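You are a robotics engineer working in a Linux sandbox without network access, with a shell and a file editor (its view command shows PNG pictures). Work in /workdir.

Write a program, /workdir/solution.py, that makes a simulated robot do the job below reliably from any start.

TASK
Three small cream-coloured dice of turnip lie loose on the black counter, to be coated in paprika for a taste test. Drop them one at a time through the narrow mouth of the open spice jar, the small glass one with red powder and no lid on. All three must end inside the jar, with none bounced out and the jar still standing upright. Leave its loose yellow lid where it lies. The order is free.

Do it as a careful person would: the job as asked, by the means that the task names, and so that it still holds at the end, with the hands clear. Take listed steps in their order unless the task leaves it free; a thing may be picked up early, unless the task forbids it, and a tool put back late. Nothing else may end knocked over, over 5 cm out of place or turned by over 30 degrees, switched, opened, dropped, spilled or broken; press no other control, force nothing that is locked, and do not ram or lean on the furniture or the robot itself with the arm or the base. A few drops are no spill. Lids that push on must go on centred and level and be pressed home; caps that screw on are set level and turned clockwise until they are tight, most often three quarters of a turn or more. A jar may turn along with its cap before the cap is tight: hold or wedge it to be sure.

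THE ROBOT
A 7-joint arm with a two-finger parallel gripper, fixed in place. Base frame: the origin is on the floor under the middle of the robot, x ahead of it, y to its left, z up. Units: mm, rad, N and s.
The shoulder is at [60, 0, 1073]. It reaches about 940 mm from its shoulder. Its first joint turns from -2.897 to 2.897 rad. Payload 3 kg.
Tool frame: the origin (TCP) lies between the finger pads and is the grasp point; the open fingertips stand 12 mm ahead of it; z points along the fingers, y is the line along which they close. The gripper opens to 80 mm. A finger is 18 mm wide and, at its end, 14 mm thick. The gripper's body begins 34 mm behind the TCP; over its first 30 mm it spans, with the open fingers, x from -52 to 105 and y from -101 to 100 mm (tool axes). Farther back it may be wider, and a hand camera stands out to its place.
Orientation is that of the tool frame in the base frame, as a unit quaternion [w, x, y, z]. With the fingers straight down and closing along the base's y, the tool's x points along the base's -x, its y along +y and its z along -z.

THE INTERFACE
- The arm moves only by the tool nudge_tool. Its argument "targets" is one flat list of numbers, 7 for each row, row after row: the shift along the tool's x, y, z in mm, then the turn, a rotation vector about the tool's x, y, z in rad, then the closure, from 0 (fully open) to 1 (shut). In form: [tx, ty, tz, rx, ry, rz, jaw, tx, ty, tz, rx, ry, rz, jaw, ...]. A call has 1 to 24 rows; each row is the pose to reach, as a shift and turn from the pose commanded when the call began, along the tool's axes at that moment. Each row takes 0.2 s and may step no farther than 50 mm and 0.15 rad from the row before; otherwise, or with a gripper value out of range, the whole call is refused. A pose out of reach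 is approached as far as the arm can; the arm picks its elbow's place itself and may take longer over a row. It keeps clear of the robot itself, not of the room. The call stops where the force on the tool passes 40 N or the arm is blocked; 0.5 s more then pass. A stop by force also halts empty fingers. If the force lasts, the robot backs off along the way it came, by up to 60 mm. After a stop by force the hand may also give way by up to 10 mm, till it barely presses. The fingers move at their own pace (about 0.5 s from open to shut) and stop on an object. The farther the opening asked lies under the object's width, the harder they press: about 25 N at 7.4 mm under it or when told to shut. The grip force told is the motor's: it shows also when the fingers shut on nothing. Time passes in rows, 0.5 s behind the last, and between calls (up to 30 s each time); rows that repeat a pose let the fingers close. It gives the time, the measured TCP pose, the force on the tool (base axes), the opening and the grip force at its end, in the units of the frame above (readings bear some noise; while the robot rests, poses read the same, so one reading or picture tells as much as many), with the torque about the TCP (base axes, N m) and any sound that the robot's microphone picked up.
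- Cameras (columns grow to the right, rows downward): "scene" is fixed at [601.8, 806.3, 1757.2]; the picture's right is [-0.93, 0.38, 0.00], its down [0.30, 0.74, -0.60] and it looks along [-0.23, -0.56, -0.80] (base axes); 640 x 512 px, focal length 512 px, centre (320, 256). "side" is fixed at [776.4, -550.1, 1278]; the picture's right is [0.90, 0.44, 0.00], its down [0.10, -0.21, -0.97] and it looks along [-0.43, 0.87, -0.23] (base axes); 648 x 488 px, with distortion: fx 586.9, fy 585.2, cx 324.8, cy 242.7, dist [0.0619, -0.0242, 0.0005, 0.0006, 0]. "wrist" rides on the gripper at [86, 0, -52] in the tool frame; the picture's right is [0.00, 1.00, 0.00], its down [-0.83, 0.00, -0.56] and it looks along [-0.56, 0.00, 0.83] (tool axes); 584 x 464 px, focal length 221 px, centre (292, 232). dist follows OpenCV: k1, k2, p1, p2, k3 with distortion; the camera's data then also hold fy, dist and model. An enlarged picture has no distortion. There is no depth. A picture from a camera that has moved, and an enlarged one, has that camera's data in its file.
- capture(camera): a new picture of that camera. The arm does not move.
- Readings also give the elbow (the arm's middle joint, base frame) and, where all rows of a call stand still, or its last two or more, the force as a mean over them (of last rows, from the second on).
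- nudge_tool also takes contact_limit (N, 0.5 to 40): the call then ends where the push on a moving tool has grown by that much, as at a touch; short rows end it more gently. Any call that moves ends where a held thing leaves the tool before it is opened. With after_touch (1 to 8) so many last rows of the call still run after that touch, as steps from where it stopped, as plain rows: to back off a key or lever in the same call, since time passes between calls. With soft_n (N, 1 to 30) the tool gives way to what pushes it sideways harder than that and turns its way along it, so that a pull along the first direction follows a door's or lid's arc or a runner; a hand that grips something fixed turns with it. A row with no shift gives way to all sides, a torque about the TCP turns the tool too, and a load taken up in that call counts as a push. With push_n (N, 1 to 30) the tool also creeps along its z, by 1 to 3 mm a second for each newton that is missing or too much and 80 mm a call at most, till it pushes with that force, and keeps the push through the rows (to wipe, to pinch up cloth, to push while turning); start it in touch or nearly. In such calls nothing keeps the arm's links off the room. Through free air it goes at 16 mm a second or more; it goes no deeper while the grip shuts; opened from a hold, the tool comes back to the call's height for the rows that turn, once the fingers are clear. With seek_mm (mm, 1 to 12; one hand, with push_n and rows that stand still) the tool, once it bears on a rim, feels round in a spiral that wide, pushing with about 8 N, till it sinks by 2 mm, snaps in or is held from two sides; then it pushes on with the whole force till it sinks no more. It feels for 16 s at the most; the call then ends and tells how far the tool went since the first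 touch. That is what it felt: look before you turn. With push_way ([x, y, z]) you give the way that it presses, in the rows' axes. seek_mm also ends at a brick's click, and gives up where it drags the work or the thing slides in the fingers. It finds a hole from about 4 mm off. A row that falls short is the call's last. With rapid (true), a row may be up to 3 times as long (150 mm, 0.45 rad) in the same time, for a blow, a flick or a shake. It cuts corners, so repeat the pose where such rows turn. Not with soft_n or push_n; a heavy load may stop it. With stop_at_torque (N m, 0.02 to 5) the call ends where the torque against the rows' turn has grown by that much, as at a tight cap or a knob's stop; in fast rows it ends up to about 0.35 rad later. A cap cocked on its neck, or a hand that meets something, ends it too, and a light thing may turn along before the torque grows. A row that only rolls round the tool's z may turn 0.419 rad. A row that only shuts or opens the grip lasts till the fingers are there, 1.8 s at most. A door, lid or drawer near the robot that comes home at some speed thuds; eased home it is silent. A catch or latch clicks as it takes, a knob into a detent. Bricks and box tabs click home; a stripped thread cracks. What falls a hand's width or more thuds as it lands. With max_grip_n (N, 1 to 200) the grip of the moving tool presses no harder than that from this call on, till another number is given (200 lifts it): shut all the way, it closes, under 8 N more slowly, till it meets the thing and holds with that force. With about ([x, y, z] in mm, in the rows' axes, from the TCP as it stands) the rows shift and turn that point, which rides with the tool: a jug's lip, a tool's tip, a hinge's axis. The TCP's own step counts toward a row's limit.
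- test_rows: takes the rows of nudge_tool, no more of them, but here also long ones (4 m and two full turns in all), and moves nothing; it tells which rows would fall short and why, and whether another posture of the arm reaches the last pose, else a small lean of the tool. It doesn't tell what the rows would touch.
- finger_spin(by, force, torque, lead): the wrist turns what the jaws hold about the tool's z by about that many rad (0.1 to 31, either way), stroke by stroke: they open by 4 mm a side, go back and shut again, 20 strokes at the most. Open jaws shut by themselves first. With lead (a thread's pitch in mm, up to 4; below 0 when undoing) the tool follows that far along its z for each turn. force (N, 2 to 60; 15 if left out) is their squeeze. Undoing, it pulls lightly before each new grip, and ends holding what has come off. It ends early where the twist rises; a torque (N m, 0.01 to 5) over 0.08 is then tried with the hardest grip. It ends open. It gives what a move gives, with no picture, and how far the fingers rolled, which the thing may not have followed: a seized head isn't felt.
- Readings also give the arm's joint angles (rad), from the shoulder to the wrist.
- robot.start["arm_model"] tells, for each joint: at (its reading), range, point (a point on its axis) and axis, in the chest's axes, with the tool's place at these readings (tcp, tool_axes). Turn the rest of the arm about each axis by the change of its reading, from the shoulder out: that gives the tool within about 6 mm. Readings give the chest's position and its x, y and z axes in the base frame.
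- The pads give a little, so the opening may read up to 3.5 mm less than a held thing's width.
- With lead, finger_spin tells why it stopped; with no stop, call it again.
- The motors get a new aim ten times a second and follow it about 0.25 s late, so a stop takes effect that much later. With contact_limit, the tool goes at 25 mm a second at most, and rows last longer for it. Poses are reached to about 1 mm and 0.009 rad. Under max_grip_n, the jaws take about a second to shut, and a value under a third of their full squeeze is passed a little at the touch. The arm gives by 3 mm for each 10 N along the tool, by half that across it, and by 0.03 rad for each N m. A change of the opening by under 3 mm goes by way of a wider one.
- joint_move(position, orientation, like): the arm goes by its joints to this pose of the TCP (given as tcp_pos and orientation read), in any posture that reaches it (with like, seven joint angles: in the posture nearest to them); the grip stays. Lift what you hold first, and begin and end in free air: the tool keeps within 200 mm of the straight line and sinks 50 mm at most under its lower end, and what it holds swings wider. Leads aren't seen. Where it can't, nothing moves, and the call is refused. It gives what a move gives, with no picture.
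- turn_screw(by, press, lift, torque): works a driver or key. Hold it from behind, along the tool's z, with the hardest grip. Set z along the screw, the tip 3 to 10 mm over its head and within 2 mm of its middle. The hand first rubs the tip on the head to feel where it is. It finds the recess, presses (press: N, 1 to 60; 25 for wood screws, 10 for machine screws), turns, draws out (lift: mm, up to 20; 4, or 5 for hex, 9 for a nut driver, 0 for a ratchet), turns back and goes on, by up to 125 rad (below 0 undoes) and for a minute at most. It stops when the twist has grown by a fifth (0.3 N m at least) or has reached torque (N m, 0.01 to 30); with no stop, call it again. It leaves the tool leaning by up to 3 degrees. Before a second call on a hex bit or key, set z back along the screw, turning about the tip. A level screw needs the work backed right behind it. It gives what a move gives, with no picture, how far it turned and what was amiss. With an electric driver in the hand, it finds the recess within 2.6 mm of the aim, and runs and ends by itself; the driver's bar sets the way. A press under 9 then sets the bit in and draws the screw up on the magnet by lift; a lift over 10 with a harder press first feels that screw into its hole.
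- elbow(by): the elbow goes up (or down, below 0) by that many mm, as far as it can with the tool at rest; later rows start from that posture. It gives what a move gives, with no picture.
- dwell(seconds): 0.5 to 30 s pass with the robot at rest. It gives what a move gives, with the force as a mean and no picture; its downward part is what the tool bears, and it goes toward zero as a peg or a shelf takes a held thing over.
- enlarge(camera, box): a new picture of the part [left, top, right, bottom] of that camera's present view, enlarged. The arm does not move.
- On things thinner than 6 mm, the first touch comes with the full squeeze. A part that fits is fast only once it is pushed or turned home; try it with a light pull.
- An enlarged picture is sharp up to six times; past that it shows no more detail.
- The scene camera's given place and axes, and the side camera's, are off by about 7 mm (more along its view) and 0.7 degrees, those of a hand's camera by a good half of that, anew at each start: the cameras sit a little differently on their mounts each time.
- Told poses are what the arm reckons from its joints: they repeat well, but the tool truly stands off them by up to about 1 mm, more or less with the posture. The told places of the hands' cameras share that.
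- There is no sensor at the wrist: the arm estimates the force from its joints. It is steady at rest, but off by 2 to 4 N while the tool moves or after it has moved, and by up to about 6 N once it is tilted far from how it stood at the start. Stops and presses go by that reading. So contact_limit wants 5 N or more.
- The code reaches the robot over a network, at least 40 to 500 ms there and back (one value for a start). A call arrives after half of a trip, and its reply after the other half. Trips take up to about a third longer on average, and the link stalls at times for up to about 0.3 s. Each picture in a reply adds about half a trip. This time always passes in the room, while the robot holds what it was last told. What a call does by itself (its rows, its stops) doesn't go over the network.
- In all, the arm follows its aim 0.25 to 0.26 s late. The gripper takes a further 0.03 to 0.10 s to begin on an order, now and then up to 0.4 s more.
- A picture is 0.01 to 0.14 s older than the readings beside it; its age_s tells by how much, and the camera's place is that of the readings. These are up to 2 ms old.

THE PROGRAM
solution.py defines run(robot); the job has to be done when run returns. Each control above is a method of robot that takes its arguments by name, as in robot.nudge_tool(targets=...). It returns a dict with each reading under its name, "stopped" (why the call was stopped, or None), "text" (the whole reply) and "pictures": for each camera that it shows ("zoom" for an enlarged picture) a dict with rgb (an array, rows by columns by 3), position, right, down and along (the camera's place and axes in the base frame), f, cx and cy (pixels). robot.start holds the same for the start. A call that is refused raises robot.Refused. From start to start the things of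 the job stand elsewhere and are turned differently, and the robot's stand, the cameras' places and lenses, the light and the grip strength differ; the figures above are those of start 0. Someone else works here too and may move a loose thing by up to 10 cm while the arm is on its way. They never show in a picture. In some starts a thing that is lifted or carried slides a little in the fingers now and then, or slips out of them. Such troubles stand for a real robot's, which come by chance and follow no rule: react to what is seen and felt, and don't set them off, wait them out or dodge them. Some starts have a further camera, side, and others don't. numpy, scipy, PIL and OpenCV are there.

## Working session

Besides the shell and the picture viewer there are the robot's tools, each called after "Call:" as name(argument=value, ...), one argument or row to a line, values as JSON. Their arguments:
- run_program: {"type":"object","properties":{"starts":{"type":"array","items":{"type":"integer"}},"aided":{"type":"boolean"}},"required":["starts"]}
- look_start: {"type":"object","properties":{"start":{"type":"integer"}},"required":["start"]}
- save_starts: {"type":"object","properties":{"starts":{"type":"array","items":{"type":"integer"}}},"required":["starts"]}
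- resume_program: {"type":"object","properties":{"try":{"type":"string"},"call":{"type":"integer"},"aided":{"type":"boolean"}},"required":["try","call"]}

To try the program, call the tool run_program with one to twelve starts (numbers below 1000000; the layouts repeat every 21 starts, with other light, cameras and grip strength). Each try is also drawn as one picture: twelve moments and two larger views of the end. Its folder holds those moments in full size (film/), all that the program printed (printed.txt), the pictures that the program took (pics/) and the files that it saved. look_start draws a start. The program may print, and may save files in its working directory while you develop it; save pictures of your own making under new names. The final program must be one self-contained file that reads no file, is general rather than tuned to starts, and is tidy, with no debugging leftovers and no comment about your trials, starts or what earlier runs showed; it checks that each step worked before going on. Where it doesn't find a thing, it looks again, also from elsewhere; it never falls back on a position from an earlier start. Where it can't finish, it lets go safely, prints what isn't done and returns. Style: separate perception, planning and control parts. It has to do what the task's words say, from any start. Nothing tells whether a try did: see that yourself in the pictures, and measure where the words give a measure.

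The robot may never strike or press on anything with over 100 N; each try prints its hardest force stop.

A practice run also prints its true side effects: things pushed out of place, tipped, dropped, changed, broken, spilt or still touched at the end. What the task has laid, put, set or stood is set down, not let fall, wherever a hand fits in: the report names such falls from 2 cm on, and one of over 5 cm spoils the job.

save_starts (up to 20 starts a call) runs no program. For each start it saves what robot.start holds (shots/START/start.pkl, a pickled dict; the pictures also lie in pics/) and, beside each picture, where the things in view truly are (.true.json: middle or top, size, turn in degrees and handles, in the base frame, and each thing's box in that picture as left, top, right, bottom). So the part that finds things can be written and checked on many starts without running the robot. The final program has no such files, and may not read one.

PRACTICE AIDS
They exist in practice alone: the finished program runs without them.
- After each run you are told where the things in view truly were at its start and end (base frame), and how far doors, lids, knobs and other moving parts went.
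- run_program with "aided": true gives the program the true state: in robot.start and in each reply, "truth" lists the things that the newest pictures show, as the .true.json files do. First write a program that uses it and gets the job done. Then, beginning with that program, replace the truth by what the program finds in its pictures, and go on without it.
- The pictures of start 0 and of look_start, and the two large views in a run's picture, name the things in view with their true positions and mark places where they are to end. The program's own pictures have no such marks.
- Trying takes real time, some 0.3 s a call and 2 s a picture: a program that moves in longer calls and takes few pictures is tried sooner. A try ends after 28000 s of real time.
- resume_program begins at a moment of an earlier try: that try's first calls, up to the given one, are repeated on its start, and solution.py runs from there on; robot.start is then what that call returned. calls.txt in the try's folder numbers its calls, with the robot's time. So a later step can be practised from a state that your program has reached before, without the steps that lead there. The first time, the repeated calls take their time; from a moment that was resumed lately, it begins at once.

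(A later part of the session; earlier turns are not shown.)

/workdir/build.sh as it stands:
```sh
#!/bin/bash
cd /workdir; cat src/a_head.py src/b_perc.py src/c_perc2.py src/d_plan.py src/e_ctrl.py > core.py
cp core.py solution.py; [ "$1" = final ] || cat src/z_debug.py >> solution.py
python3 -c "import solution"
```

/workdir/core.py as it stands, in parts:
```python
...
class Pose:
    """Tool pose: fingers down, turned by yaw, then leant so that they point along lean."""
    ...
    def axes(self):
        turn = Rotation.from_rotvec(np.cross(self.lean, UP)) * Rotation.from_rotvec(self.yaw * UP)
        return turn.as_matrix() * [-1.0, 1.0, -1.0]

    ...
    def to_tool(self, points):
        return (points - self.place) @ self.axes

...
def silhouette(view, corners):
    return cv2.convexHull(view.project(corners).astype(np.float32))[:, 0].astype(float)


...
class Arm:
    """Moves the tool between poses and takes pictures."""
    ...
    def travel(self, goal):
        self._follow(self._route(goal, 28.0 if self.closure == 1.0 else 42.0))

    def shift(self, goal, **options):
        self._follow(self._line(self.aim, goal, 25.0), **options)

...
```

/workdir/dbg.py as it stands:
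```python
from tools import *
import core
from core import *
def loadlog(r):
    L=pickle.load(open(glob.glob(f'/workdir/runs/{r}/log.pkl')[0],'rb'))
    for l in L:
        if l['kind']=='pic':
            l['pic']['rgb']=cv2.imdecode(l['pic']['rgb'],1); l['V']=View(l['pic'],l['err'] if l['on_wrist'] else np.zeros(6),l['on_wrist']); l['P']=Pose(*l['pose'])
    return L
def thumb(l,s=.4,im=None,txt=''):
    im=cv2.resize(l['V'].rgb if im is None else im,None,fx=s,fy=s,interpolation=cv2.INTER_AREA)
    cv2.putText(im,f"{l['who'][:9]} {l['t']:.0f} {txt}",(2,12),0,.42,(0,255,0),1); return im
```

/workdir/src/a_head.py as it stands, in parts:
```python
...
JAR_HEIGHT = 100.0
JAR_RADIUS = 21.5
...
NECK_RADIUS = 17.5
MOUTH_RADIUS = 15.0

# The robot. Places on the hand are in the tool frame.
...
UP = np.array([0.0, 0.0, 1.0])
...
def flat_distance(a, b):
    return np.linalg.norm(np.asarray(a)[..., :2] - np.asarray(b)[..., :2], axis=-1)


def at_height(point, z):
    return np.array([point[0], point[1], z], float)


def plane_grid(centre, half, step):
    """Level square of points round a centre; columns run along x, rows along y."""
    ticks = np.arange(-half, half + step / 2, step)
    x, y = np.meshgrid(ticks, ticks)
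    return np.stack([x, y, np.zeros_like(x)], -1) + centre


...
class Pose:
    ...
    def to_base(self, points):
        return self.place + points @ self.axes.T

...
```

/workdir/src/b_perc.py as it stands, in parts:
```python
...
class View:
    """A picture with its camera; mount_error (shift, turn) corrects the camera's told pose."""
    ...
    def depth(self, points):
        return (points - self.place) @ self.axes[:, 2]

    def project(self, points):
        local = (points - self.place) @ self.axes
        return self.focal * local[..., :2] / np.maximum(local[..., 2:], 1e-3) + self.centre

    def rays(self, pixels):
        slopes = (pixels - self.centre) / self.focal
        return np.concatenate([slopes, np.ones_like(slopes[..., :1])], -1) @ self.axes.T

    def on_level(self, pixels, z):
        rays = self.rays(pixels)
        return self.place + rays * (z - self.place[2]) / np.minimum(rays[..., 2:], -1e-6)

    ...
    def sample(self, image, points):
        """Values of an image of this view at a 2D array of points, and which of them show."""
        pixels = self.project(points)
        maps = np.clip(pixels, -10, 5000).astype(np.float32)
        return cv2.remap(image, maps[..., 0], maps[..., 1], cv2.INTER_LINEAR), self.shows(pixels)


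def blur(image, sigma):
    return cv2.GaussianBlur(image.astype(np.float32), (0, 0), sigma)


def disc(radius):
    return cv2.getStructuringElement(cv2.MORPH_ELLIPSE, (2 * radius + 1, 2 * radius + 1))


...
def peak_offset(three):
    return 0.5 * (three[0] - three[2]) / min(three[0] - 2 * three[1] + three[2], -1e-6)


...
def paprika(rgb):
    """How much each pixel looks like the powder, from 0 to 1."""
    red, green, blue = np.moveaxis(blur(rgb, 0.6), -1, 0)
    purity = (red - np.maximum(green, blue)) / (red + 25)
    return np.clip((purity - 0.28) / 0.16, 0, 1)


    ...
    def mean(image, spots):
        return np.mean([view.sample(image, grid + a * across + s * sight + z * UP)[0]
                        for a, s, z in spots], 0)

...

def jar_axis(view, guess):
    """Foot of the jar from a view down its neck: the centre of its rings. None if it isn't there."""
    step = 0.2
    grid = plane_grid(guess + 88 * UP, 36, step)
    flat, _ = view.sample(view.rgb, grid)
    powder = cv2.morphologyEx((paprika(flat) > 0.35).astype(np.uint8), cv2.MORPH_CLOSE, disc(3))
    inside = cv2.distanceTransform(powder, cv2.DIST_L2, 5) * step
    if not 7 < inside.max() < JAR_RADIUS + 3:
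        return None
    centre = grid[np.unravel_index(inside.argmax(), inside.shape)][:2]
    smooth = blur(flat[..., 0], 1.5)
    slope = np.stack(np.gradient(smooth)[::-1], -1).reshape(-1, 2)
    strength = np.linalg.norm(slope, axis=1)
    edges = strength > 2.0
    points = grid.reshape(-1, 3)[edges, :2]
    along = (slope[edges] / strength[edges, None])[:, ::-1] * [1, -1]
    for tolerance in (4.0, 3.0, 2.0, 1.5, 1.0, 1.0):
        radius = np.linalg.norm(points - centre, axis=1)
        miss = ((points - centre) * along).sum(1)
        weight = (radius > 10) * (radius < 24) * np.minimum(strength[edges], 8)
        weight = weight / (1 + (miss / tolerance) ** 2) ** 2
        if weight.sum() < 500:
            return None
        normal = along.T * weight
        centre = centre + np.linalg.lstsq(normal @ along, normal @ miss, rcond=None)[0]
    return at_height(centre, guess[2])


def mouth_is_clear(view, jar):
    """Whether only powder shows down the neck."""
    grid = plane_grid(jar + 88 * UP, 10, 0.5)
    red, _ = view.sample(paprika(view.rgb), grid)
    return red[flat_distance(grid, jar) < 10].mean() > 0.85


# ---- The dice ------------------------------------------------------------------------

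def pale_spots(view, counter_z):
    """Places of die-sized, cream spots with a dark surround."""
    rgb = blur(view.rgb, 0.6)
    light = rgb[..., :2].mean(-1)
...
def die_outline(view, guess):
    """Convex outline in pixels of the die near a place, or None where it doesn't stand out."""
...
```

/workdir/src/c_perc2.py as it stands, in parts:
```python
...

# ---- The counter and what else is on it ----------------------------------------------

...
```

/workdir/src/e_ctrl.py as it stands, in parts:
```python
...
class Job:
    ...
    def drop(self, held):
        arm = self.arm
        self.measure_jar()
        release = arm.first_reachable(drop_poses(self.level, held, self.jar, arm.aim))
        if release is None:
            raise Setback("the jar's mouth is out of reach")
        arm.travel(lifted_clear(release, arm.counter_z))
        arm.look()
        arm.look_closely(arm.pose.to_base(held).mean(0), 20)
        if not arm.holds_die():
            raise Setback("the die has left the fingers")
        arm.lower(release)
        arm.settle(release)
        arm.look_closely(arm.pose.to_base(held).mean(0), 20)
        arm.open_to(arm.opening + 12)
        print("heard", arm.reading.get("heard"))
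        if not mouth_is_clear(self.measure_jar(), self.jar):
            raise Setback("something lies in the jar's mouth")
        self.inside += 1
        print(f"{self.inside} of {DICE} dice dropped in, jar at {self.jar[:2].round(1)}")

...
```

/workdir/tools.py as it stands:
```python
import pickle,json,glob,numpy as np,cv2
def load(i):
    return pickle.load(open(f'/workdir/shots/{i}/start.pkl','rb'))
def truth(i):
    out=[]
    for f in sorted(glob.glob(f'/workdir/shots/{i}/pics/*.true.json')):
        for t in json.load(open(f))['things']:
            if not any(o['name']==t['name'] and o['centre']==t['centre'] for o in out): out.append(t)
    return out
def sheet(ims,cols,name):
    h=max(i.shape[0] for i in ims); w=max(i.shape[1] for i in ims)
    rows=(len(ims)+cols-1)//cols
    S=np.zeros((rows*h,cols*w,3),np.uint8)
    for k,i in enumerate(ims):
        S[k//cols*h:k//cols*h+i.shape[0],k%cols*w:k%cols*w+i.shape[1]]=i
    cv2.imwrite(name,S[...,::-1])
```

View /workdir/pics/a.png

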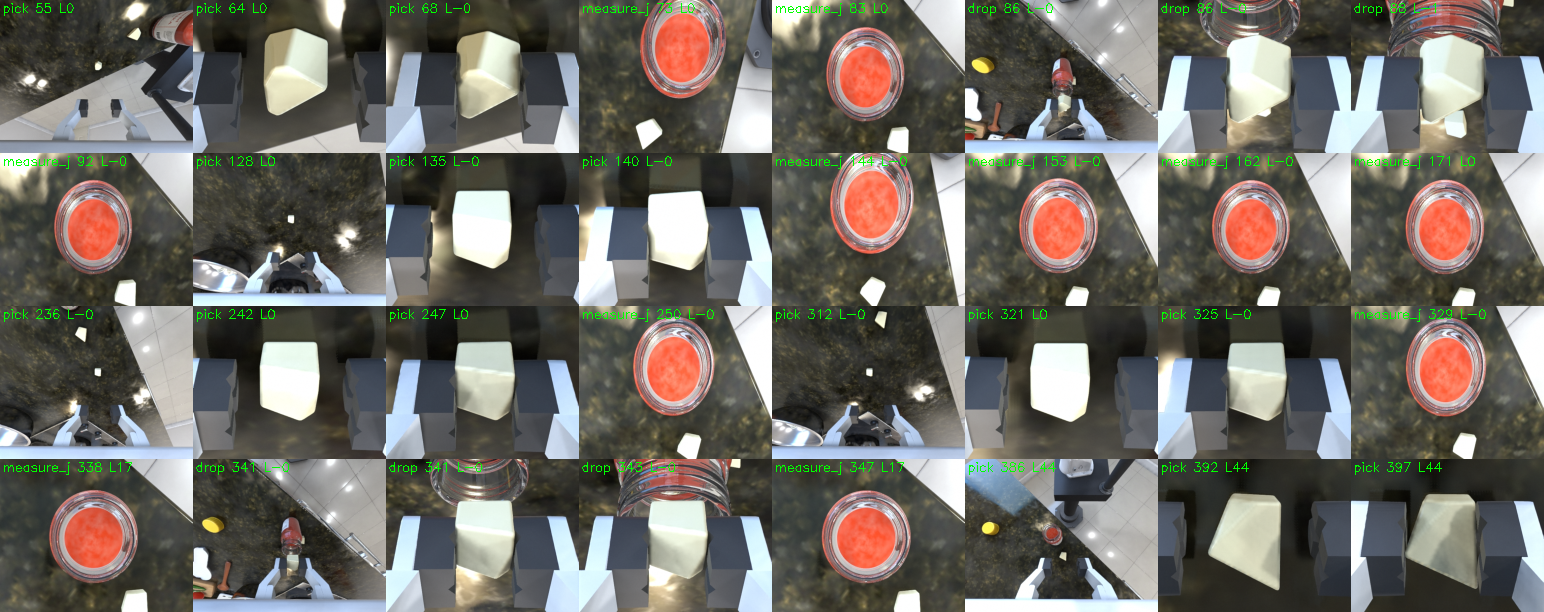

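```bash
cd /workdir; python3 - <<'E'
import re
s=open('src/b_perc.py').read()
a=s.index('def jar_axis'); b=s.index('# ---- The dice')
new='''def jar_axis(view, guess):
    """Foot of the jar from a view down its neck: the centre of its rings. None if it isn't there."""
    step = 0.2
    grid = plane_grid(guess + NECK_MIDDLE * UP, 40, step)
    flat, _ = view.sample(view.rgb, grid)
    radius = flat_distance(plane_grid(np.zeros(3), 28, step), np.zeros(3))
    body, surround = radius < JAR_RADIUS - 1, (radius > JAR_RADIUS + 1) & (radius < 28)
    pattern = (body / body.sum() - surround / surround.sum()).astype(np.float32)
    fit = cv2.filter2D(paprika(flat), -1, pattern, borderType=cv2.BORDER_CONSTANT)
    if fit.max() < 0.08:
        return None
    centre = grid[np.unravel_index(fit.argmax(), fit.shape)][:2]
    slope = np.stack(np.gradient(blur(flat[..., 0], 1.5))[::-1], -1).reshape(-1, 2)
    strength = np.linalg.norm(slope, axis=1)
    edges = strength > 2.0
    points = grid.reshape(-1, 3)[edges, :2]
    along = (slope[edges] / strength[edges, None])[:, ::-1] * [1, -1]
    for tolerance in (4.0, 3.0, 2.0, 1.5, 1.0, 1.0):
        radius = np.linalg.norm(points - centre, axis=1)
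        miss = ((points - centre) * along).sum(1)
        weight = (radius > 10) * (radius < 24) * np.minimum(strength[edges], 8)
        weight = weight / (1 + (miss / tolerance) ** 2) ** 2
        if weight.sum() < LEAST_RING_WEIGHT:
            return None
        normal = along.T * weight
        centre = centre + np.linalg.lstsq(normal @ along, normal @ miss, rcond=None)[0]
    DBG.append((fit.max(),weight.sum()))
    return at_height(centre, guess[2])
DBG=[]; LEAST_RING_WEIGHT=500

def die_in_mouth(view, jar):
    """Outline in pixels of a die that hides the powder in a view down the neck, or None."""
    step = 0.2
    grid = plane_grid(jar + JAR_HEIGHT * UP, 22, step)
    flat, _ = view.sample(view.rgb, grid)
    core = flat_distance(grid, jar) < 6
    if paprika(flat)[core].mean() > 0.5:
        return None
    red, green, blue = np.moveaxis(blur(flat, 1.0), -1, 0)
    cream = (green > 0.55 * np.median(green[core])) & (green > 0.7 * red)
    mask = cv2.morphologyEx(cream.astype(np.uint8), cv2.MORPH_OPEN, disc(14))
    cells = grid[(mask > 0) | core]
    return silhouette(view, cells)


'''
s=s[:a]+new+s[b:]
open('src/b_perc.py','w').write(s)
s=open('src/a_head.py').read()
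s=s.replace("MOUTH_RADIUS = 15.0\n","NECK_MIDDLE = 88.0\nMOUTH_RADIUS = 13.5\n")
open('src/a_head.py','w').write(s)
E
sed -i 's/if not mouth_is_clear(self.measure_jar(), self.jar):/if die_in_mouth(self.measure_jar(), self.jar) is not None:/' src/e_ctrl.py; ./build.sh
cat > t_jar.py <<'E'
from dbg import *
ims=[]
for r,J in (('008_start10',(227,585)),('008_start11',None),('008_start17',None)):
    L=loadlog(r); S=[l for l in L if l['kind']=='pic' and l['who']=='measure_jar']
    for k,l in enumerate(S):
        if r=='008_start10' and k>8: break
        g=l['args'][0]-100*UP; V=l['V']; a=jar_axis(V,g)
        o=None if a is None else die_in_mouth(V,a)
        print(r[-2:],round(l['t']),g[:2].round(),None if a is None else (a[:2].round(2),'off',round(flat_distance(a,V.place),1),np.round(core.DBG[-1],2)),o is not None)
        if o is not None:
            im=V.rgb.copy(); cv2.polylines(im,[o.astype(np.int32)],True,(0,255,0),2); ims.append(thumb(l,.4,im))
sheet(ims[:12],6,'pics/a.png')
E
python3 t_jar.py
```

```text
10 74 [225. 585.] (array([228.3 , 588.26]), 'off', np.float64(4.8), array([4.200000e-01, 4.227206e+04])) False
10 86 [228. 588.] None False
10 99 [230. 595.] (array([228.37, 588.19]), 'off', np.float64(8.3), array([1.400000e-01, 2.405945e+04])) True
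10 112 [230. 590.] None False
10 124 [230. 595.] (array([228.47, 588.31]), 'off', np.float64(7.3), array([1.300000e-01, 2.555989e+04])) True
10 196 [230. 590.] None False
10 210 [230. 595.] (array([228.43, 588.31]), 'off', np.float64(7.6), array([1.300000e-01, 2.515127e+04])) True
10 224 [230. 590.] None False
10 238 [230. 595.] (array([228.68, 588.01]), 'off', np.float64(7.8), array([1.300000e-01, 2.447773e+04])) True
11 73 [125. 520.] (array([131.08, 510.43]), 'off', np.float64(11.2), array([4.300000e-01, 3.354899e+04])) False
11 83 [130. 510.] (array([130.38, 510.16]), 'off', np.float64(3.0), array([3.900000e-01, 3.880759e+04])) False
11 92 [130. 510.] (array([130.85, 509.72]), 'off', np.float64(3.1), array([3.900000e-01, 3.690344e+04])) False
11 144 [130. 520.] (array([131.16, 510.43]), 'off', np.float64(7.4), array([4.10000e-01, 3.46994e+04])) False
11 153 [130. 510.] (array([130.63, 509.93]), 'off', np.float64(3.2), array([3.900000e-01, 3.754977e+04])) False
11 162 [130. 510.] (array([131.15, 509.77]), 'off', np.float64(3.7), array([4.000000e-01, 3.834571e+04])) False
11 171 [130. 510.] (array([130.99, 509.93]), 'off', np.float64(2.9), array([3.900000e-01, 3.797565e+04])) False
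11 250 [130. 515.] (array([130.67, 509.94]), 'off', np.float64(3.8), array([3.900000e-01, 3.841035e+04])) False
11 329 [130. 515.] (array([130.85, 509.9 ]), 'off', np.float64(2.9), array([3.900000e-01, 3.897117e+04])) False
11 338 [130. 510.] (array([130.73, 510.11]), 'off', np.float64(3.2), array([3.800000e-01, 3.677768e+04])) False
11 347 [131. 510.] (array([130.73, 510.2 ]), 'off', np.float64(3.1), array([3.800000e-01, 3.730971e+04])) False
11 400 [130. 515.] (array([130.96, 510.13]), 'off', np.float64(4.1), array([4.200000e-01, 3.553734e+04])) False
11 408 [131. 510.] None False
17 66 [250. 540.] (array([255.83, 538.58]), 'off', np.float64(8.7), array([4.900000e-01, 3.495202e+04])) False
17 67 [256. 539.] (array([256.26, 538.6 ]), 'off', np.float64(2.5), array([4.400000e-01, 3.815739e+04])) False
17 76 [256. 539.] (array([256.24, 538.82]), 'off', np.float64(2.8), array([4.400000e-01, 3.781615e+04])) False
17 129 [255. 540.] (array([256.5 , 538.76]), 'off', np.float64(4.0), array([4.500000e-01, 3.856023e+04])) False
17 137 [257. 539.] (array([256.28, 538.87]), 'off', np.float64(2.5), array([4.40000e-01, 3.71253e+04])) False
17 199 [260. 545.] (array([256.27, 538.86]), 'off', np.float64(7.7), array([4.800000e-01, 3.764494e+04])) False
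17 200 [256. 539.] (array([256.26, 538.86]), 'off', np.float64(3.2), array([4.500000e-01, 3.828698e+04])) False
17 208 [256. 539.] (array([255.89, 538.67]), 'off', np.float64(1.8), array([4.300000e-01, 3.721067e+04])) False
```

View /workdir/pics/a.png

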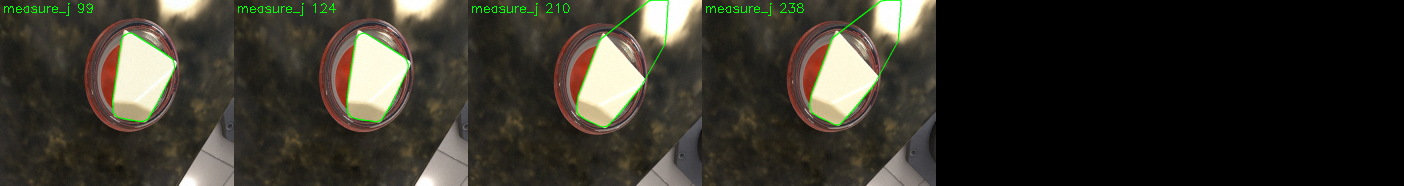

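```bash
cd /workdir; cat > t_jar2.py <<'E'
from dbg import *
ims=[]
for r,ts,g in (('008_start11',(153,162,338),(130.8,510)),('008_start17',(67,137,208),(256.3,538.8))):
    L=loadlog(r); S=[l for l in L if l['kind']=='pic' and l['who']=='measure_jar' and round(l['t']) in ts]
    for l in S:
        V=l['V']; G=plane_grid(np.array([*g,l['z']+88]),25,.11); f,_=V.sample(V.rgb,G); ims.append(f)
        print(V.place.round(2),l['pic']['position'],l['pic']['along'],l['P'].place)
sheet(ims,3,'pics/a.png')
E
python3 t_jar2.py
```

```text
[ 133.28  508.13 1121.56] [ 129.8  509.9 1120.1] [-0.06709368  0.55789435 -0.82719546] [ 120.3  595.7 1068.1]
[ 134.18  507.64 1122.08] [ 130.7  509.4 1120.6] [-0.06379256  0.55680317 -0.82819125] [ 120.8  595.4 1068.1]
[ 132.61  507.56 1122.63] [ 129.6  509.6 1120.6] [ 0.03676684  0.29109236 -0.9559882 ] [ 138.9  576.5 1045.2]
[ 254.01  539.69 1122.89] [ 255.5  538.  1121.7] [-0.22390269  0.51438558 -0.82781342] [ 221.2  617.1 1069. ]
[ 254.82  540.87 1122.39] [ 256.6  539.5 1121.2] [-0.31872438  0.4627131  -0.82723114] [ 208.1  610.6 1068.8]
[ 254.83  540.09 1121.7 ] [ 256.3  538.4 1120.5] [-0.22266032  0.51869343 -0.82545715] [ 223.   617.6 1068.2]
```

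View /workdir/pics/a.png

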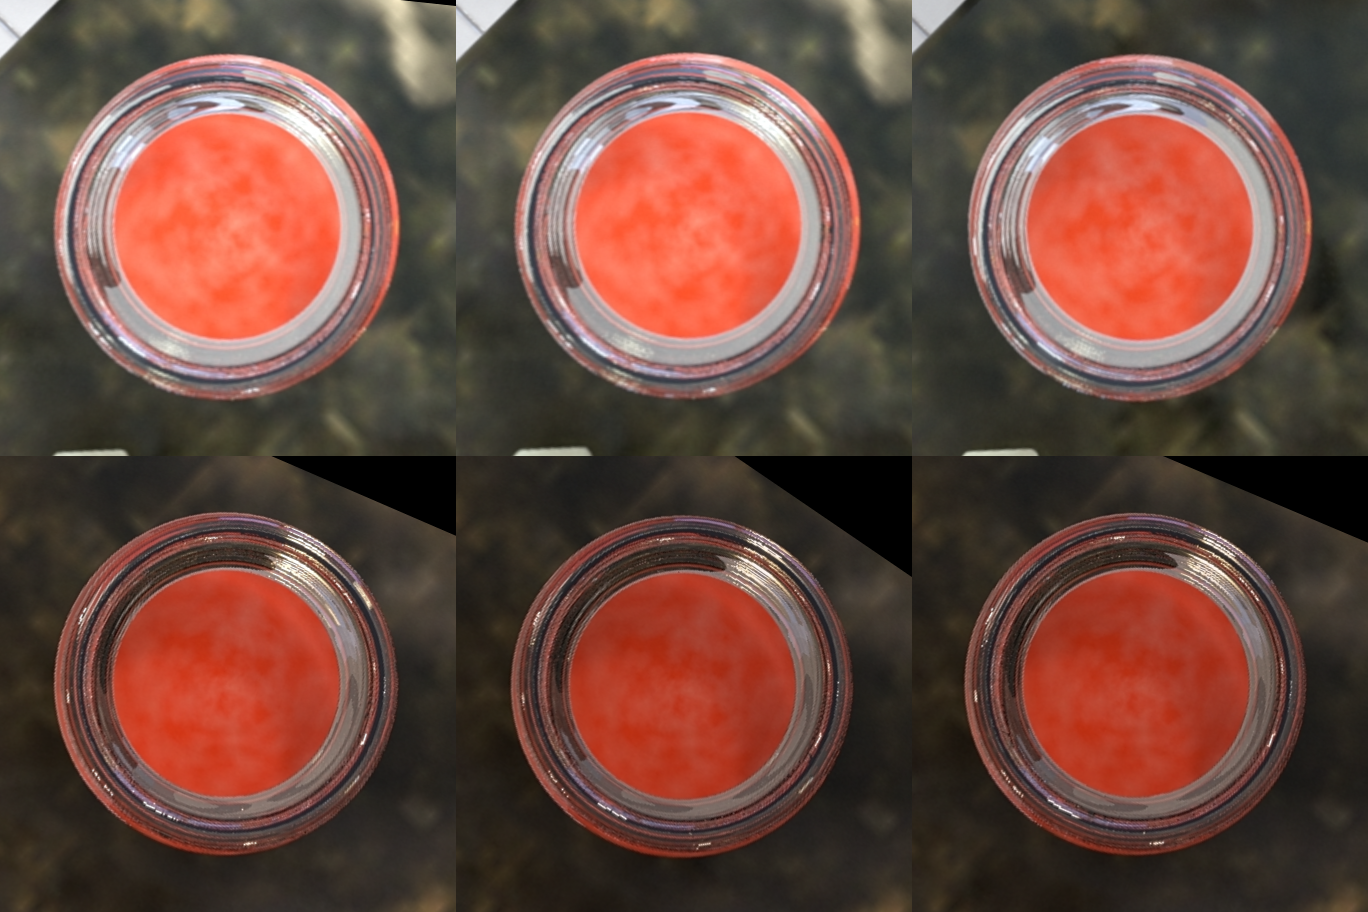

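```bash
cd /workdir; cat > t_jar2.py <<'E'
from dbg import *
def disc_fit(V,g):
    c=g.copy()
    for it in range(2):
        ang=np.linspace(0,2*np.pi,180,endpoint=False); rs=np.arange(9,17,.05)
        P=c+np.stack([np.cos(ang),np.sin(ang),0*ang],-1)[:,None]*rs[None,:,None]
        rgb=V.rgb.astype(np.float32); red=blur(rgb[...,0]-rgb[...,1],1.0)
        f,_=V.sample(red,P); d=-np.gradient(f,axis=1); r=rs[d.argmax(1)]
        A=np.c_[np.cos(ang),np.sin(ang),np.ones(180)]
        x=least_squares(lambda x:A@x-r,[0,0,np.median(r)],loss='cauchy',f_scale=.1).x
        c=c+[x[0],x[1],0]
    return c,x[2],np.median(abs(A@x-r))
for r,g in (('008_start11',(130.8,510)),('008_start17',(256.3,538.8))):
    L=loadlog(r); S=[l for l in L if l['kind']=='pic' and l['who']=='measure_jar' and l['t']<405]
    ref=None
    for l in S:
        V=l['V']; c,R,res=disc_fit(V,np.array([*g,l['z']+78]))
        G=plane_grid(np.array([*g,l['z']]),60,.2); f,ok=V.sample(V.rgb[...,1].astype(np.float32),G)
        f=blur(f,3)-blur(f,15)
        if ref is None or l is S[1]: ref=f
        sh=[]
        for (y,x) in ((300,70),(300,530),(70,300),(530,300)):
            m=cv2.matchTemplate(f[y-60:y+60,x-60:x+60],ref[y-45:y+45,x-45:x+45],cv2.TM_CCOEFF_NORMED); _,b,_,(u,v)=cv2.minMaxLoc(m)
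            if b>.8 and 0<u<30 and 0<v<30: sh.append([(u+peak_offset(m[v,u-1:u+2])-15)*.2,(v+peak_offset(m[v-1:v+2,u])-15)*.2])
        print(round(l['t']),c[:2].round(2),round(R,2),round(res,3),'cam',(V.place-c)[:2].round(1),'yaw',round(l['P'].yaw,2),'counter',np.mean(sh,0).round(2) if sh else None,len(sh))
o=pickle.load(open('runs/009_start17/out.pkl','rb')); print({k:v for k,v in o[0]['side'].items() if k!='rgb'})
print({k:v for k,v in load(0)['pictures']['wrist'].items() if k!='rgb'})
E
python3 t_jar2.py; ls runs/008_start11/pics | head -30 | tr '\n' ' '; cat $(ls runs/008_start11/pics/*zoom*.json | head -1)
```

```text
73 [131.14 509.97] 13.46 0.041 cam [-2.2 11.5] yaw 2.45 counter [-0. -0.] 4
83 [130.28 510.38] 13.48 0.026 cam [ 1.7 -2.7] yaw 1.44 counter [ 0. -0.] 4
92 [130.79 509.92] 13.47 0.026 cam [ 2.  -2.7] yaw 1.44 counter [ 0.49 -0.46] 4
144 [131.09 510.24] 13.44 0.038 cam [1.4 7.4] yaw 1.94 counter [ 0.77 -0.2 ] 3
153 [130.51 510.04] 13.49 0.037 cam [ 2.8 -1.9] yaw 1.68 counter [ 0.19 -0.3 ] 3
162 [131.03 509.93] 13.47 0.031 cam [ 3.1 -2.3] yaw 1.69 counter [ 0.71 -0.49] 3
171 [130.88 510.07] 13.48 0.027 cam [ 2.5 -1.8] yaw 1.68 counter [ 0.6  -0.33] 3
250 [130.6  509.92] 13.46 0.034 cam [3.1 2.4] yaw 1.72 counter [ 0.15 -0.54] 3
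329 [130.75 509.83] 13.47 0.027 cam [2.  2.2] yaw 1.68 counter [ 0.37 -0.64] 3
338 [130.66 510.18] 13.46 0.034 cam [ 2.  -2.6] yaw 1.44 counter [ 0.3  -0.22] 3
347 [130.65 510.29] 13.44 0.032 cam [ 2.5 -2. ] yaw 1.43 counter [ 0.27 -0.12] 3
400 [130.79 510.04] 13.45 0.041 cam [2.8 3.2] yaw 1.58 counter [ 0.43 -0.21] 3
66 [256.09 538.65] 13.46 0.032 cam [-8.6  2.5] yaw 1.98 counter [0. 0.] 4
67 [256.32 538.71] 13.48 0.028 cam [-2.3  1. ] yaw 1.98 counter [0. 0.] 4
76 [256.29 538.87] 13.45 0.042 cam [-2.5  1.3] yaw 1.98 counter [-0.04  0.21] 4
129 [256.51 538.78] 13.46 0.035 cam [-2.9  2.8] yaw 2.17 counter [0.27 0.07] 3
137 [256.26 538.91] 13.45 0.045 cam [-1.4  2. ] yaw 2.17 counter [-0.03  0.21] 3
199 [256.14 538.84] 13.44 0.036 cam [2.1 7.5] yaw 1.96 counter [-0.06  0.13] 3
200 [256.27 538.86] 13.47 0.029 cam [-1.7  2.7] yaw 1.97 counter [-0.15  0.37] 4
208 [255.98 538.71] 13.47 0.032 cam [-1.1  1.4] yaw 1.97 counter [-0.48  0.27] 4
{'position': array([ 961.5,  617.6, 1255.9]), 'right': array([-0.221 ,  0.9753,  0.    ]), 'down': array([ 0.1981,  0.0449, -0.9792]), 'along': array([-0.9549, -0.2164, -0.2031]), 'f': 3061.4, 'cx': 3.9, 'cy': -196.9, 'age_s': 0.03}
{'position': array([ 170. ,  363.2, 1319.7]), 'right': array([-5.0e-04,  1.0e+00,  1.3e-03]), 'down': array([ 8.262e-01, -5.000e-04,  5.634e-01]), 'along': array([ 0.5634,  0.0014, -0.8262]), 'f': 221.3, 'cx': 292.0, 'cy': 232.0, 'age_s': 0.048}
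000_scene.json 000_scene.png 000_side.json 000_side.png 000_wrist.json 000_wrist.png 005_wrist.json 005_wrist.png 008_wrist.json 008_wrist.png 012_wrist.json 012_wrist.png 015_wrist.json 015_wrist.png 019_wrist.json 019_wrist.png 022_wrist.json 022_wrist.png 026_wrist.json 026_wrist.png 030_zoom.json 030_zoom.png 031_wrist.json 031_wrist.png 035_zoom.json 035_zoom.png 038_zoom.json 038_zoom.png 042_zoom.json 042_zoom.png {"position": [13.4, 617.8, 1094.2], "right": [0.7844, -0.6202, 0.0002], "down": [-0.5119, -0.6472, 0.565], "along": [-0.3502, -0.4432, -0.8251], "f": 1080.9, "cx": 270.0, "cy": 967.1, "age_s": 0.098}
```

```bash
cd /workdir; cp core.py solution.py; cat >> solution.py <<'E'

def run(robot):
    import pickle
    arm=Arm(robot); out=[]
    P=Pose(np.array([200,600,1060.]),1.2); arm.travel(P); arm.shift(P)
    cmd=np.zeros(3)
    def go(to,snap=True,n=1):
        nonlocal cmd
        d=np.array(to,float)-cmd; cmd=np.array(to,float)
        r=robot.nudge_tool(targets=[float(v) for s in range(1,n+1) for v in (*(d*s/n),0,0,0,0)])
        if snap: out.append(dict(cmd=cmd,pos=r['tcp_pos'],q=r['orientation'],text=r['text'],pic=robot.enlarge(camera='wrist',box=[232,40,352,136])['pictures']['zoom']))
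    for k in range(10): go([.2*k,0,0])
    for k in range(10): go([1.8,.2*k,0])
    for far in ([60,0,0],[-60,0,0],[0,60,0],[0,-60,0],[0,0,-60],[40,40,-40]):
        go(far,False,3); go([0,0,0],True,3)
    for k in range(1,8): go([0,0,1.5*k])
    pickle.dump(out,open('out.pkl','wb'))
E
```

```text
(no output)
```

Call:
run_program(
  starts=[11],
  aided=true,
)

```text
start 11: the program ran to its end; ended at 56 s after 74 calls; force stops 0; side effects: none; picture: runs/011_start11/film.png
truly, at the start (base frame, mm): turnip chunk middle [15.0, 619.0, 918.0], turned 161.0 degrees; paprika jar middle [132.0, 511.0, 960.0], turned 138.0 degrees; turnip chunk middle [145.0, 709.0, 917.0], turned -120.0 degrees; turnip chunk middle [104.0, 563.0, 918.0], turned -123.0 degrees
truly, at the end (base frame, mm): turnip chunk middle [15.0, 619.0, 918.0], turned 161.0 degrees; paprika jar middle [132.0, 511.0, 960.0], turned 138.0 degrees; turnip chunk middle [145.0, 709.0, 917.0], turned -120.0 degrees; turnip chunk middle [104.0, 563.0, 918.0], turned -123.0 degrees; lid middle [339.0, 481.0, 919.0], turned -45.0 degrees; spoon rest middle [516.0, 636.0, 924.0], turned 48.0 degrees; front right knob middle [78.0, 926.0, 930.0], turned to 0.0 degrees (shut 0.0, open 240.0); steel bowl middle [397.0, 917.0, 949.0], turned -45.0 degrees; wooden spoon middle [506.0, 767.0, 915.0], turned 51.0 degrees; onion slice middle [432.0, 951.0, 931.0], turned 28.0 degrees; side plate middle [619.0, 513.0, 920.0], turned -45.0 degrees
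truly, parts that move: top utensil unit drawer slides from 0 (shut) to 475 (open) mm: 0 at the start, 0 to 0 on the way, 0 at the end; front right knob turns from 0 (shut) to 240 (open) degrees: 0 at the start, 0 to 0 on the way, 0 at the end
```

```bash
cd /workdir; cat > t_enc.py <<'E'
from dbg import *
np.set_printoptions(precision=2,suppress=True,linewidth=200)
o=pickle.load(open('runs/011_start11/out.pkl','rb')); P=Pose(np.array([200,600,1060.]),1.2)
print(o[0]['text'][:600])
V0=View(o[0]['pic']); c=V0.on_level(np.array([292.,232]),910); G=plane_grid(c,28,.2)
def flat(V): f,_=V.sample(V.rgb[...,1].astype(np.float32),G); return blur(f,3)-blur(f,15)
ref=flat(V0)
def sh(f):
    m=cv2.matchTemplate(f,ref[25:-25,25:-25],cv2.TM_CCOEFF_NORMED); _,b,_,(u,v)=cv2.minMaxLoc(m)
    return np.array([(u+peak_offset(m[v,u-1:u+2])-25)*.2,(v+peak_offset(m[v-1:v+2,u])-25)*.2,0])@P.axes
for e in o:
    V=View(e['pic']); a=sh(flat(V))
    V2=View(e['pic']); V2.axes=V0.axes; V2.place=V0.place+P.axes@e['cmd']; b=sh(flat(V2))
    print('cmd',e['cmd'],'read',P.to_tool(np.array(e['pos'])),'| err by reading',a[:2],'| err by command',b[:2],'turn',1000*Rotation.from_matrix(V0.axes.T@V.axes).as_rotvec())
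E
python3 t_enc.py
```

```text
t: 5.3
tcp_pos: [200.2, 600.5, 1060.0]
orientation: [0.001, -0.566, 0.825, -0.001]
ft_force: [0.3, 0.6, 0.3]
mean force: [0.25, 0.61, 0.26]
wrist_torque: [-0.14, -0.14, 0.23]
gripper_width: 80.0
finger_force: 0.2
joint angles: [1.33, 0.215, 0.012, 1.817, -0.005, 1.11, 0.143]
elbow: [93.8, 143.9, 1363.8]
joints allow a turn about the tool's z of: [1.92, -3.84]
chest position: [0.2, 0.0, 1072.9]
chest axes: [[1.0, 0.0, 0.0], [0.0, 1.0, 0.0], [0.0, 0.0, 1.0]]
cmd [0. 0. 0.] read [-0.54 -0.01  0.  ] | err by reading [-0.  0.] | err by command [-0.  0.] turn [0. 0. 0.]
cmd [0.2 0.  0. ] read [-0.54 -0.01  0.  ] | err by reading [-0.01 -0.  ] | err by command [ 0.2  -0.01] turn [0. 0. 0.]
cmd [0.4 0.  0. ] read [ 0.54  0.01 -0.2 ] | err by reading [-0.1   0.01] | err by command [-0.37 -0.04] turn [0.3  0.54 0.12]
cmd [0.6 0.  0. ] read [ 0.56 -0.22  0.  ] | err by reading [-0.01  0.07] | err by command [-0.08  0.02] turn [0.15 0.51 0.14]
cmd [0.8 0.  0. ] read [ 0.56 -0.22  0.  ] | err by reading [-0.01  0.06] | err by command [0.13 0.01] turn [0.15 0.51 0.14]
cmd [1. 0. 0.] read [ 0.56 -0.22  0.  ] | err by reading [-0.03  0.05] | err by command [0.3  0.02] turn [0.15 0.51 0.14]
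cmd [1.2 0.  0. ] read [ 1.74  0.07 -0.2 ] | err by reading [0.17 0.07] | err by command [-0.93 -0.23] turn [-0.24  0.17  0.01]
cmd [1.4 0.  0. ] read [ 1.71 -0.02  0.  ] | err by reading [0.16 0.09] | err by command [-0.81 -0.2 ] turn [-0.01  0.13  0.04]
cmd [1.6 0.  0. ] read [1.74 0.07 0.  ] | err by reading [0.2  0.12] | err by command [-0.55 -0.17] turn [-0.01  0.13  0.04]
cmd [1.8 0.  0. ] read [ 1.71 -0.02  0.  ] | err by reading [0.18 0.08] | err by command [-0.36 -0.21] turn [-0.01  0.13  0.04]
cmd [1.8 0.  0. ] read [1.74 0.07 0.  ] | err by reading [0.19 0.12] | err by command [-0.38 -0.17] turn [-0.01  0.13  0.04]
cmd [1.8 0.2 0. ] read [ 1.71 -0.02  0.  ] | err by reading [0.17 0.08] | err by command [-0.36 -0.01] turn [-0.01  0.13  0.04]
cmd [1.8 0.4 0. ] read [1.74 0.07 0.  ] | err by reading [0.16 0.1 ] | err by command [-0.37  0.21] turn [-0.01  0.13  0.04]
cmd [1.8 0.6 0. ] read [ 1.71 -0.02  0.  ] | err by reading [0.18 0.09] | err by command [-0.36  0.4 ] turn [-0.01  0.13  0.04]
cmd [1.8 0.8 0. ] read [1.74 0.07 0.  ] | err by reading [0.18 0.1 ] | err by command [-0.36  0.62] turn [-0.01  0.13  0.04]
cmd [1.8 1.  0. ] read [2.33 1.03 0.1 ] | err by reading [0.06 0.31] | err by command [-0.98 -0.05] turn [-0.03  0.55  0.04]
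cmd [1.8 1.2 0. ] read [2.29 0.93 0.2 ] | err by reading [0.1  0.26] | err by command [-0.95  0.21] turn [0.12 0.54 0.07]
cmd [1.8 1.4 0. ] read [1.6  1.63 0.2 ] | err by reading [0.16 0.23] | err by command [-0.18 -0.23] turn [ 0.11  0.71 -0.13]
cmd [1.8 1.6 0. ] read [1.56 1.54 0.  ] | err by reading [0.15 0.27] | err by command [-0.13 -0.01] turn [-0.01  0.73 -0.07]
cmd [1.8 1.8 0. ] read [1.56 1.54 0.  ] | err by reading [0.16 0.26] | err by command [-0.15  0.2 ] turn [-0.01  0.73 -0.07]
cmd [0. 0. 0.] read [ 0.24 -0.2  -0.2 ] | err by reading [0.05 0.22] | err by command [-0.68  0.14] turn [0.08 0.56 0.4 ]
cmd [0. 0. 0.] read [ 0.47 -0.72  0.  ] | err by reading [0.05 0.25] | err by command [-0.71  0.3 ] turn [-0.77  0.27  0.16]
cmd [0. 0. 0.] read [0.02 0.32 0.  ] | err by reading [0.11 0.22] | err by command [-0.36 -0.3 ] turn [0.   0.74 0.39]
cmd [0. 0. 0.] read [0.04 0.09 0.5 ] | err by reading [ 0.32 -0.04] | err by command [-0.26 -0.32] turn [ 0.56 -0.02 -0.37]
cmd [0. 0. 0.] read [ 0.07  0.19 -0.8 ] | err by reading [0.3  0.24] | err by command [-0.43 -0.09] turn [0.54 0.5  0.17]
cmd [0. 0. 0.] read [ 0.09 -0.04  0.  ] | err by reading [0.22 0.37] | err by command [-0.68 -0.03] turn [0.66 0.55 0.43]
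cmd [0.  0.  1.5] read [ 0.19 -0.07  1.2 ] | err by reading [0.14 0.14] | err by command [-0.53 -0.01] turn [-0.    0.24  0.32]
cmd [0. 0. 3.] read [ 0.06 -0.13  2.7 ] | err by reading [0.15 0.16] | err by command [-0.5 -0. ] turn [ 0.33  0.26 -0.01]
cmd [0.  0.  4.5] read [0.13 0.06 4.1 ] | err by reading [-0.03 -0.09] | err by command [-0.45 -0.03] turn [0.31 0.34 0.04]
cmd [0. 0. 6.] read [ 0.06 -0.13  5.3 ] | err by reading [0.04 0.07] | err by command [-0.47 -0.  ] turn [0.35 0.45 0.22]
cmd [0.  0.  7.5] read [-0.13 -0.06  7.7 ] | err by reading [0.04 0.16] | err by command [-0.49  0.06] turn [0.55 0.36 0.06]
cmd [0. 0. 9.] read [-0.07 -0.19  8.5 ] | err by reading [-0.08  0.09] | err by command [-0.49  0.05] turn [-0.01  0.25  0.17]
cmd [ 0.   0.  10.5] read [-0.17 -0.15 10.  ] | err by reading [-0.21  0.21] | err by command [-0.52  0.06] turn [0.08 0.58 0.38]
```

```bash
cd /workdir; python3 - <<'E'
s=open('src/b_perc.py').read()
a=s.index('def jar_axis'); b=s.index('# ---- The dice')
new='''def jar_axis(view, guess):
    """Foot of the jar from a view down its neck: the centre of its rings. None if it isn't there."""
    grid = plane_grid(guess + NECK_MIDDLE * UP, 40, 0.2)
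    flat, _ = view.sample(view.rgb, grid)
    slope = np.stack(np.gradient(blur(flat[..., 0], 1.5))[::-1], -1)
    strength = np.linalg.norm(slope, axis=-1)
    edges = strength > 2.0
    points, strength, normals = grid[edges][:, :2], strength[edges], slope[edges] / strength[edges, None]
    votes = (points + np.r_[-20:-12.0, 13:21.0][:, None, None] * normals).reshape(-1, 2) - guess[:2]
    tally, ticks, _ = np.histogram2d(*votes.T, bins=np.arange(-25.5, 26))
    centre = guess[:2] + 0.5 + ticks[list(np.unravel_index(blur(tally, 1.0).argmax(), tally.shape))]
    along = normals[:, ::-1] * [1, -1]
    for tolerance in (3.0, 2.0, 1.5, 1.0, 1.0, 1.0, 1.0):
        radius = np.linalg.norm(points - centre, axis=1)
        miss = ((points - centre) * along).sum(1)
        weight = (radius > 10) * (radius < 22) * np.minimum(strength, 8) / (1 + (miss / tolerance) ** 2) ** 2
        centre = centre + np.linalg.lstsq(along.T * weight @ along, along.T * weight @ miss, rcond=None)[0]
    sectors, _ = np.histogram(np.arctan2(*(points - centre).T), 12, (-np.pi, np.pi), weights=weight)
    red = paprika(flat)[flat_distance(grid, centre) < JAR_RADIUS].mean()
    DBG.append((np.sort(sectors)[2],red))
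    return at_height(centre, guess[2]) if np.sort(sectors)[2] > 200 and red > 0.02 else None
DBG=[]

def die_in_mouth(view, jar):
    """Outline in pixels of a die that hides the powder in a view down the neck, or None."""
    grid = plane_grid(jar + JAR_HEIGHT * UP, 22, 0.2)
    flat, _ = view.sample(view.rgb, grid)
    radius = flat_distance(grid, jar)
    core = radius < 5
    if paprika(flat)[core].mean() > 0.5:
        return None
    red, green, _ = np.moveaxis(blur(flat, 1.0), -1, 0)
    cream = (green > 0.55 * np.median(green[core])) & (green > 0.7 * red) & (radius < 19)
    mask = cv2.morphologyEx(cream.astype(np.uint8), cv2.MORPH_OPEN, disc(14)) | core
    _, labels = cv2.connectedComponents(mask)
    return silhouette(view, grid[labels == labels[core][0]])


'''
s=s[:a]+new+s[b:]
open('src/b_perc.py','w').write(s)
s=open('src/a_head.py').read()
s=s.replace("NECK_MIDDLE = 88.0","NECK_MIDDLE = 85.0")
open('src/a_head.py','w').write(s)

s=open('src/c_perc2.py').read()
a=s.index('# ---- The counter and what else')
new='''def contour_in_space(view, outline, centre, count=120):
    """Evenly spread points of an outline, set at the depth of the thing's centre."""
    loop = np.vstack([outline, outline[:1]])
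    run = np.r_[0, np.cumsum(np.linalg.norm(np.diff(loop, axis=0), axis=1))]
    stops = np.linspace(0, run[-1], count, endpoint=False)
    pixels = np.stack([np.interp(stops, run, axis) for axis in loop.T], 1)
    return view.place + view.rays(pixels) * view.depth(centre)


def contour_shift(view, contour, visible=slice(None)):
    """The shift across the line of sight that lays a contour on edges, and the share that then does."""
    pixels = view.project(contour)
    normals = (np.roll(pixels, -1, 0) - np.roll(pixels, 1, 0))[visible, ::-1] * [1, -1]
    normals /= np.linalg.norm(normals, axis=1, keepdims=True)
    sight = contour.mean(0) - view.place
    across = np.stack([view.axes[:, 0], np.cross(sight / np.linalg.norm(sight), view.axes[:, 0])])
    shifts = plane_grid(np.zeros(3), 5, 0.1)[..., :2].reshape(-1, 2) @ across
    down, right = (view.sample(slope, contour[visible] + shifts[:, None])[0]
                   for slope in np.gradient(blur(view.rgb, 1.8), axis=(0, 1)))
    crossing = np.linalg.norm(right * normals[:, :1] + down * normals[:, 1:], axis=-1)
    best = (crossing / (crossing + 8)).mean(1).argmax()
    return shifts[best], (crossing[best] > 4).mean()


def seen_past_rim(view, contour, jar):
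    """Which points of a contour in the jar's mouth aren't hidden by its near wall."""
    crossings = view.on_level(view.project(contour), jar[2] + JAR_HEIGHT)
    return (view.depth(crossings) > view.depth(contour) - 2) | (flat_distance(crossings, jar) < MOUTH_RADIUS - 2)


'''
s=s[:a]+new+s[a:]
open('src/c_perc2.py','w').write(s)
E
./build.sh; sed -i "s/np.round(core.DBG\[-1\],2)),o is/),np.round(core.DBG[-1],2).tolist(),o is/; s/round(flat_distance(a,V.place),1),)/float(round(flat_distance(a,V.place),1)))/" t_jar.py; python3 t_jar.py | sed 's/array//'
cat > t_trk.py <<'E'
from dbg import *
import time
np.set_printoptions(precision=2,suppress=True)
for r in ('008_start11','008_start17','008_start10'):
    L=loadlog(r); C=None
    for l in L:
        if l['kind']=='die': die=l; C=None; continue
        if l['t']>600 or not l['zoom'] or l['who'] not in('pick','drop'): continue
        V,P=l['V'],l['P']
        if C is None:
            o=die_outline(V,die['centre'])
            if o is None: print('no outline',l['t']); continue
            C=P.to_tool(contour_in_space(V,o,die['centre'])); print()
        t=time.time(); c=P.to_base(C); vis=slice(None)
        if l['who']=='drop': vis=seen_past_rim(V,c,at_height(c.mean(0),l['z']))
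        s,q=contour_shift(V,c,vis); print(r[-2:],round(l['t']),l['who'][0],l['w'],s@P.axes,round(q,2),len(c[vis]),end=' | ')
print(time.time()-t)
E
python3 t_trk.py
```

```text
10 74 [225. 585.] (([228.35, 588.32]), 'off', 4.9) [3159.44, 0.4] False
10 86 [228. 588.] (([228.46, 588.5 ]), 'off', 1.3) [1870.07, 0.06] True
10 99 [230. 595.] (([228.37, 588.07]), 'off', 8.4) [1265.5, 0.13] True
10 112 [230. 590.] (([228.41, 588.28]), 'off', 2.9) [1850.42, 0.08] True
10 124 [230. 595.] (([228.39, 588.2 ]), 'off', 7.4) [1598.29, 0.12] True
10 196 [230. 590.] (([228.71, 588.53]), 'off', 2.7) [2060.92, 0.07] True
10 210 [230. 595.] (([228.42, 588.21]), 'off', 7.7) [1462.3, 0.12] True
10 224 [230. 590.] (([228.52, 588.54]), 'off', 2.6) [1891.37, 0.07] True
10 238 [230. 595.] (([228.79, 587.95]), 'off', 7.8) [1366.41, 0.13] True
11 73 [125. 520.] (([131.14, 510.21]), 'off', 11.4) [2029.23, 0.41] False
11 83 [130. 510.] (([130.35, 510.24]), 'off', 3.0) [2912.49, 0.37] False
11 92 [130. 510.] (([130.81, 509.81]), 'off', 3.2) [2576.31, 0.37] False
11 144 [130. 520.] (([131.13, 510.36]), 'off', 7.4) [2154.16, 0.39] False
11 153 [130. 510.] (([130.61, 509.97]), 'off', 3.2) [2414.71, 0.37] False
11 162 [130. 510.] (([131.11, 509.84]), 'off', 3.8) [2728.42, 0.38] False
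11 171 [130. 510.] (([130.95, 509.99]), 'off', 3.0) [2363.91, 0.37] False
11 250 [130. 515.] (([130.63, 509.95]), 'off', 3.8) [2926.54, 0.38] False
11 329 [130. 515.] (([130.81, 509.89]), 'off', 2.9) [2922.5, 0.38] False
11 338 [130. 510.] (([130.7 , 510.17]), 'off', 3.2) [2908.38, 0.37] False
11 347 [131. 510.] (([130.69, 510.27]), 'off', 3.2) [2796.71, 0.37] False
11 400 [130. 515.] (([130.92, 510.09]), 'off', 4.1) [2418.81, 0.4] False
11 408 [131. 510.] (([130.61, 509.94]), 'off', 3.6) [2290.66, 0.07] True
17 66 [250. 540.] (([255.96, 538.58]), 'off', 8.8) [2196.94, 0.47] False
17 67 [256. 539.] (([256.35, 538.61]), 'off', 2.6) [2420.64, 0.42] False
17 76 [256. 539.] (([256.33, 538.82]), 'off', 2.9) [2449.72, 0.42] False
17 129 [255. 540.] (([256.56, 538.72]), 'off', 4.1) [2462.76, 0.43] False
17 137 [257. 539.] (([256.32, 538.88]), 'off', 2.5) [2479.67, 0.42] False
17 199 [260. 545.] (([256.28, 538.81]), 'off', 7.7) [2505.24, 0.46] False
17 200 [256. 539.] (([256.27, 538.82]), 'off', 3.3) [2567.24, 0.43] False
17 208 [256. 539.] (([255.97, 538.68]), 'off', 1.8) [2788.96, 0.41] False

11 64 p 32.0 [ 0. -0.  0.] 1.0 120 | 11 68 p 17.2 [0.06 0.1  0.08] 0.91 120 | 11 86 d 17.2 [0.29 0.6  0.41] 0.92 120 | 11 88 d 17.2 [0.29 0.9  0.41] 0.98 120 | 
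11 135 p 30.4 [ 0. -0.  0.] 1.0 120 | 11 140 p 15.2 [0.11 0.9  0.17] 0.91 120 | 
11 242 p 30.8 [ 0. -0.  0.] 1.0 120 | 11 247 p 15.2 [0.11 0.9  0.16] 0.95 120 | 
11 321 p 31.2 [ 0. -0.  0.] 1.0 120 | 11 325 p 15.2 [0.28 1.1  0.41] 0.95 120 | 11 341 d 15.2 [0.57 1.1  0.82] 0.94 120 | 11 343 d 15.2 [0.4  0.9  0.57] 0.95 120 | 
11 392 p 34.8 [ 0. -0.  0.] 1.0 120 | 11 397 p 19.2 [0.11 0.7  0.17] 0.92 120 | 11 402 d 19.2 [-0.11  0.3  -0.16] 0.86 120 | 11 404 d 19.2 [0.5  0.1  0.75] 0.71 120 | 
17 56 p 35.4 [ 0. -0.  0.] 1.0 120 | 17 61 p 20.1 [-0.   -0.5  -0.01] 0.97 120 | 17 70 d 20.1 [-0.12  0.   -0.16] 0.95 120 | 17 72 d 20.1 [ 0.18 -0.5   0.23] 0.95 120 | 
17 120 p 32.1 [ 0. -0.  0.] 1.0 120 | 17 124 p 18.0 [-0.12  0.4  -0.16] 1.0 120 | 17 132 d 18.0 [0.06 0.3  0.08] 0.92 120 | 17 133 d 18.0 [0.24 0.1  0.32] 0.92 120 | 
17 190 p 31.5 [ 0. -0.  0.] 1.0 120 | 17 194 p 17.4 [-0.06 -0.3  -0.08] 0.85 120 | 17 203 d 17.4 [-0.06 -0.1  -0.08] 0.95 120 | 17 205 d 17.4 [-0.18 -0.5  -0.24] 0.96 120 | 
10 64 p 33.6 [-0.06 -0.   -0.08] 0.99 120 | 10 68 p 18.6 [-0.   0.2  0. ] 0.98 120 | 10 77 d 18.6 [-0.12  0.5  -0.16] 0.88 120 | 10 82 d 18.6 [-0.3  0.1 -0.4] 0.83 115 | 
10 187 p 30.1 [ 0. -0.  0.] 1.0 120 | 10 191 p 15.0 [-0.23 -0.1  -0.32] 0.91 120 | 
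10 315 p 30.1 [ 0. -0.  0.] 1.0 120 | 10 320 p 15.4 [-0.   0.5  0. ] 0.88 120 | 
10 433 p 29.8 [ 0. -0.  0.] 1.0 120 | 10 438 p 15.4 [ 0.  -0.3 -0. ] 0.98 120 | 
10 548 p 34.6 [ 0. -0.  0.] 1.0 120 | 10 553 p 18.6 [-0.05 -0.3  -0.08] 1.0 120 | 0.16335773468017578
```

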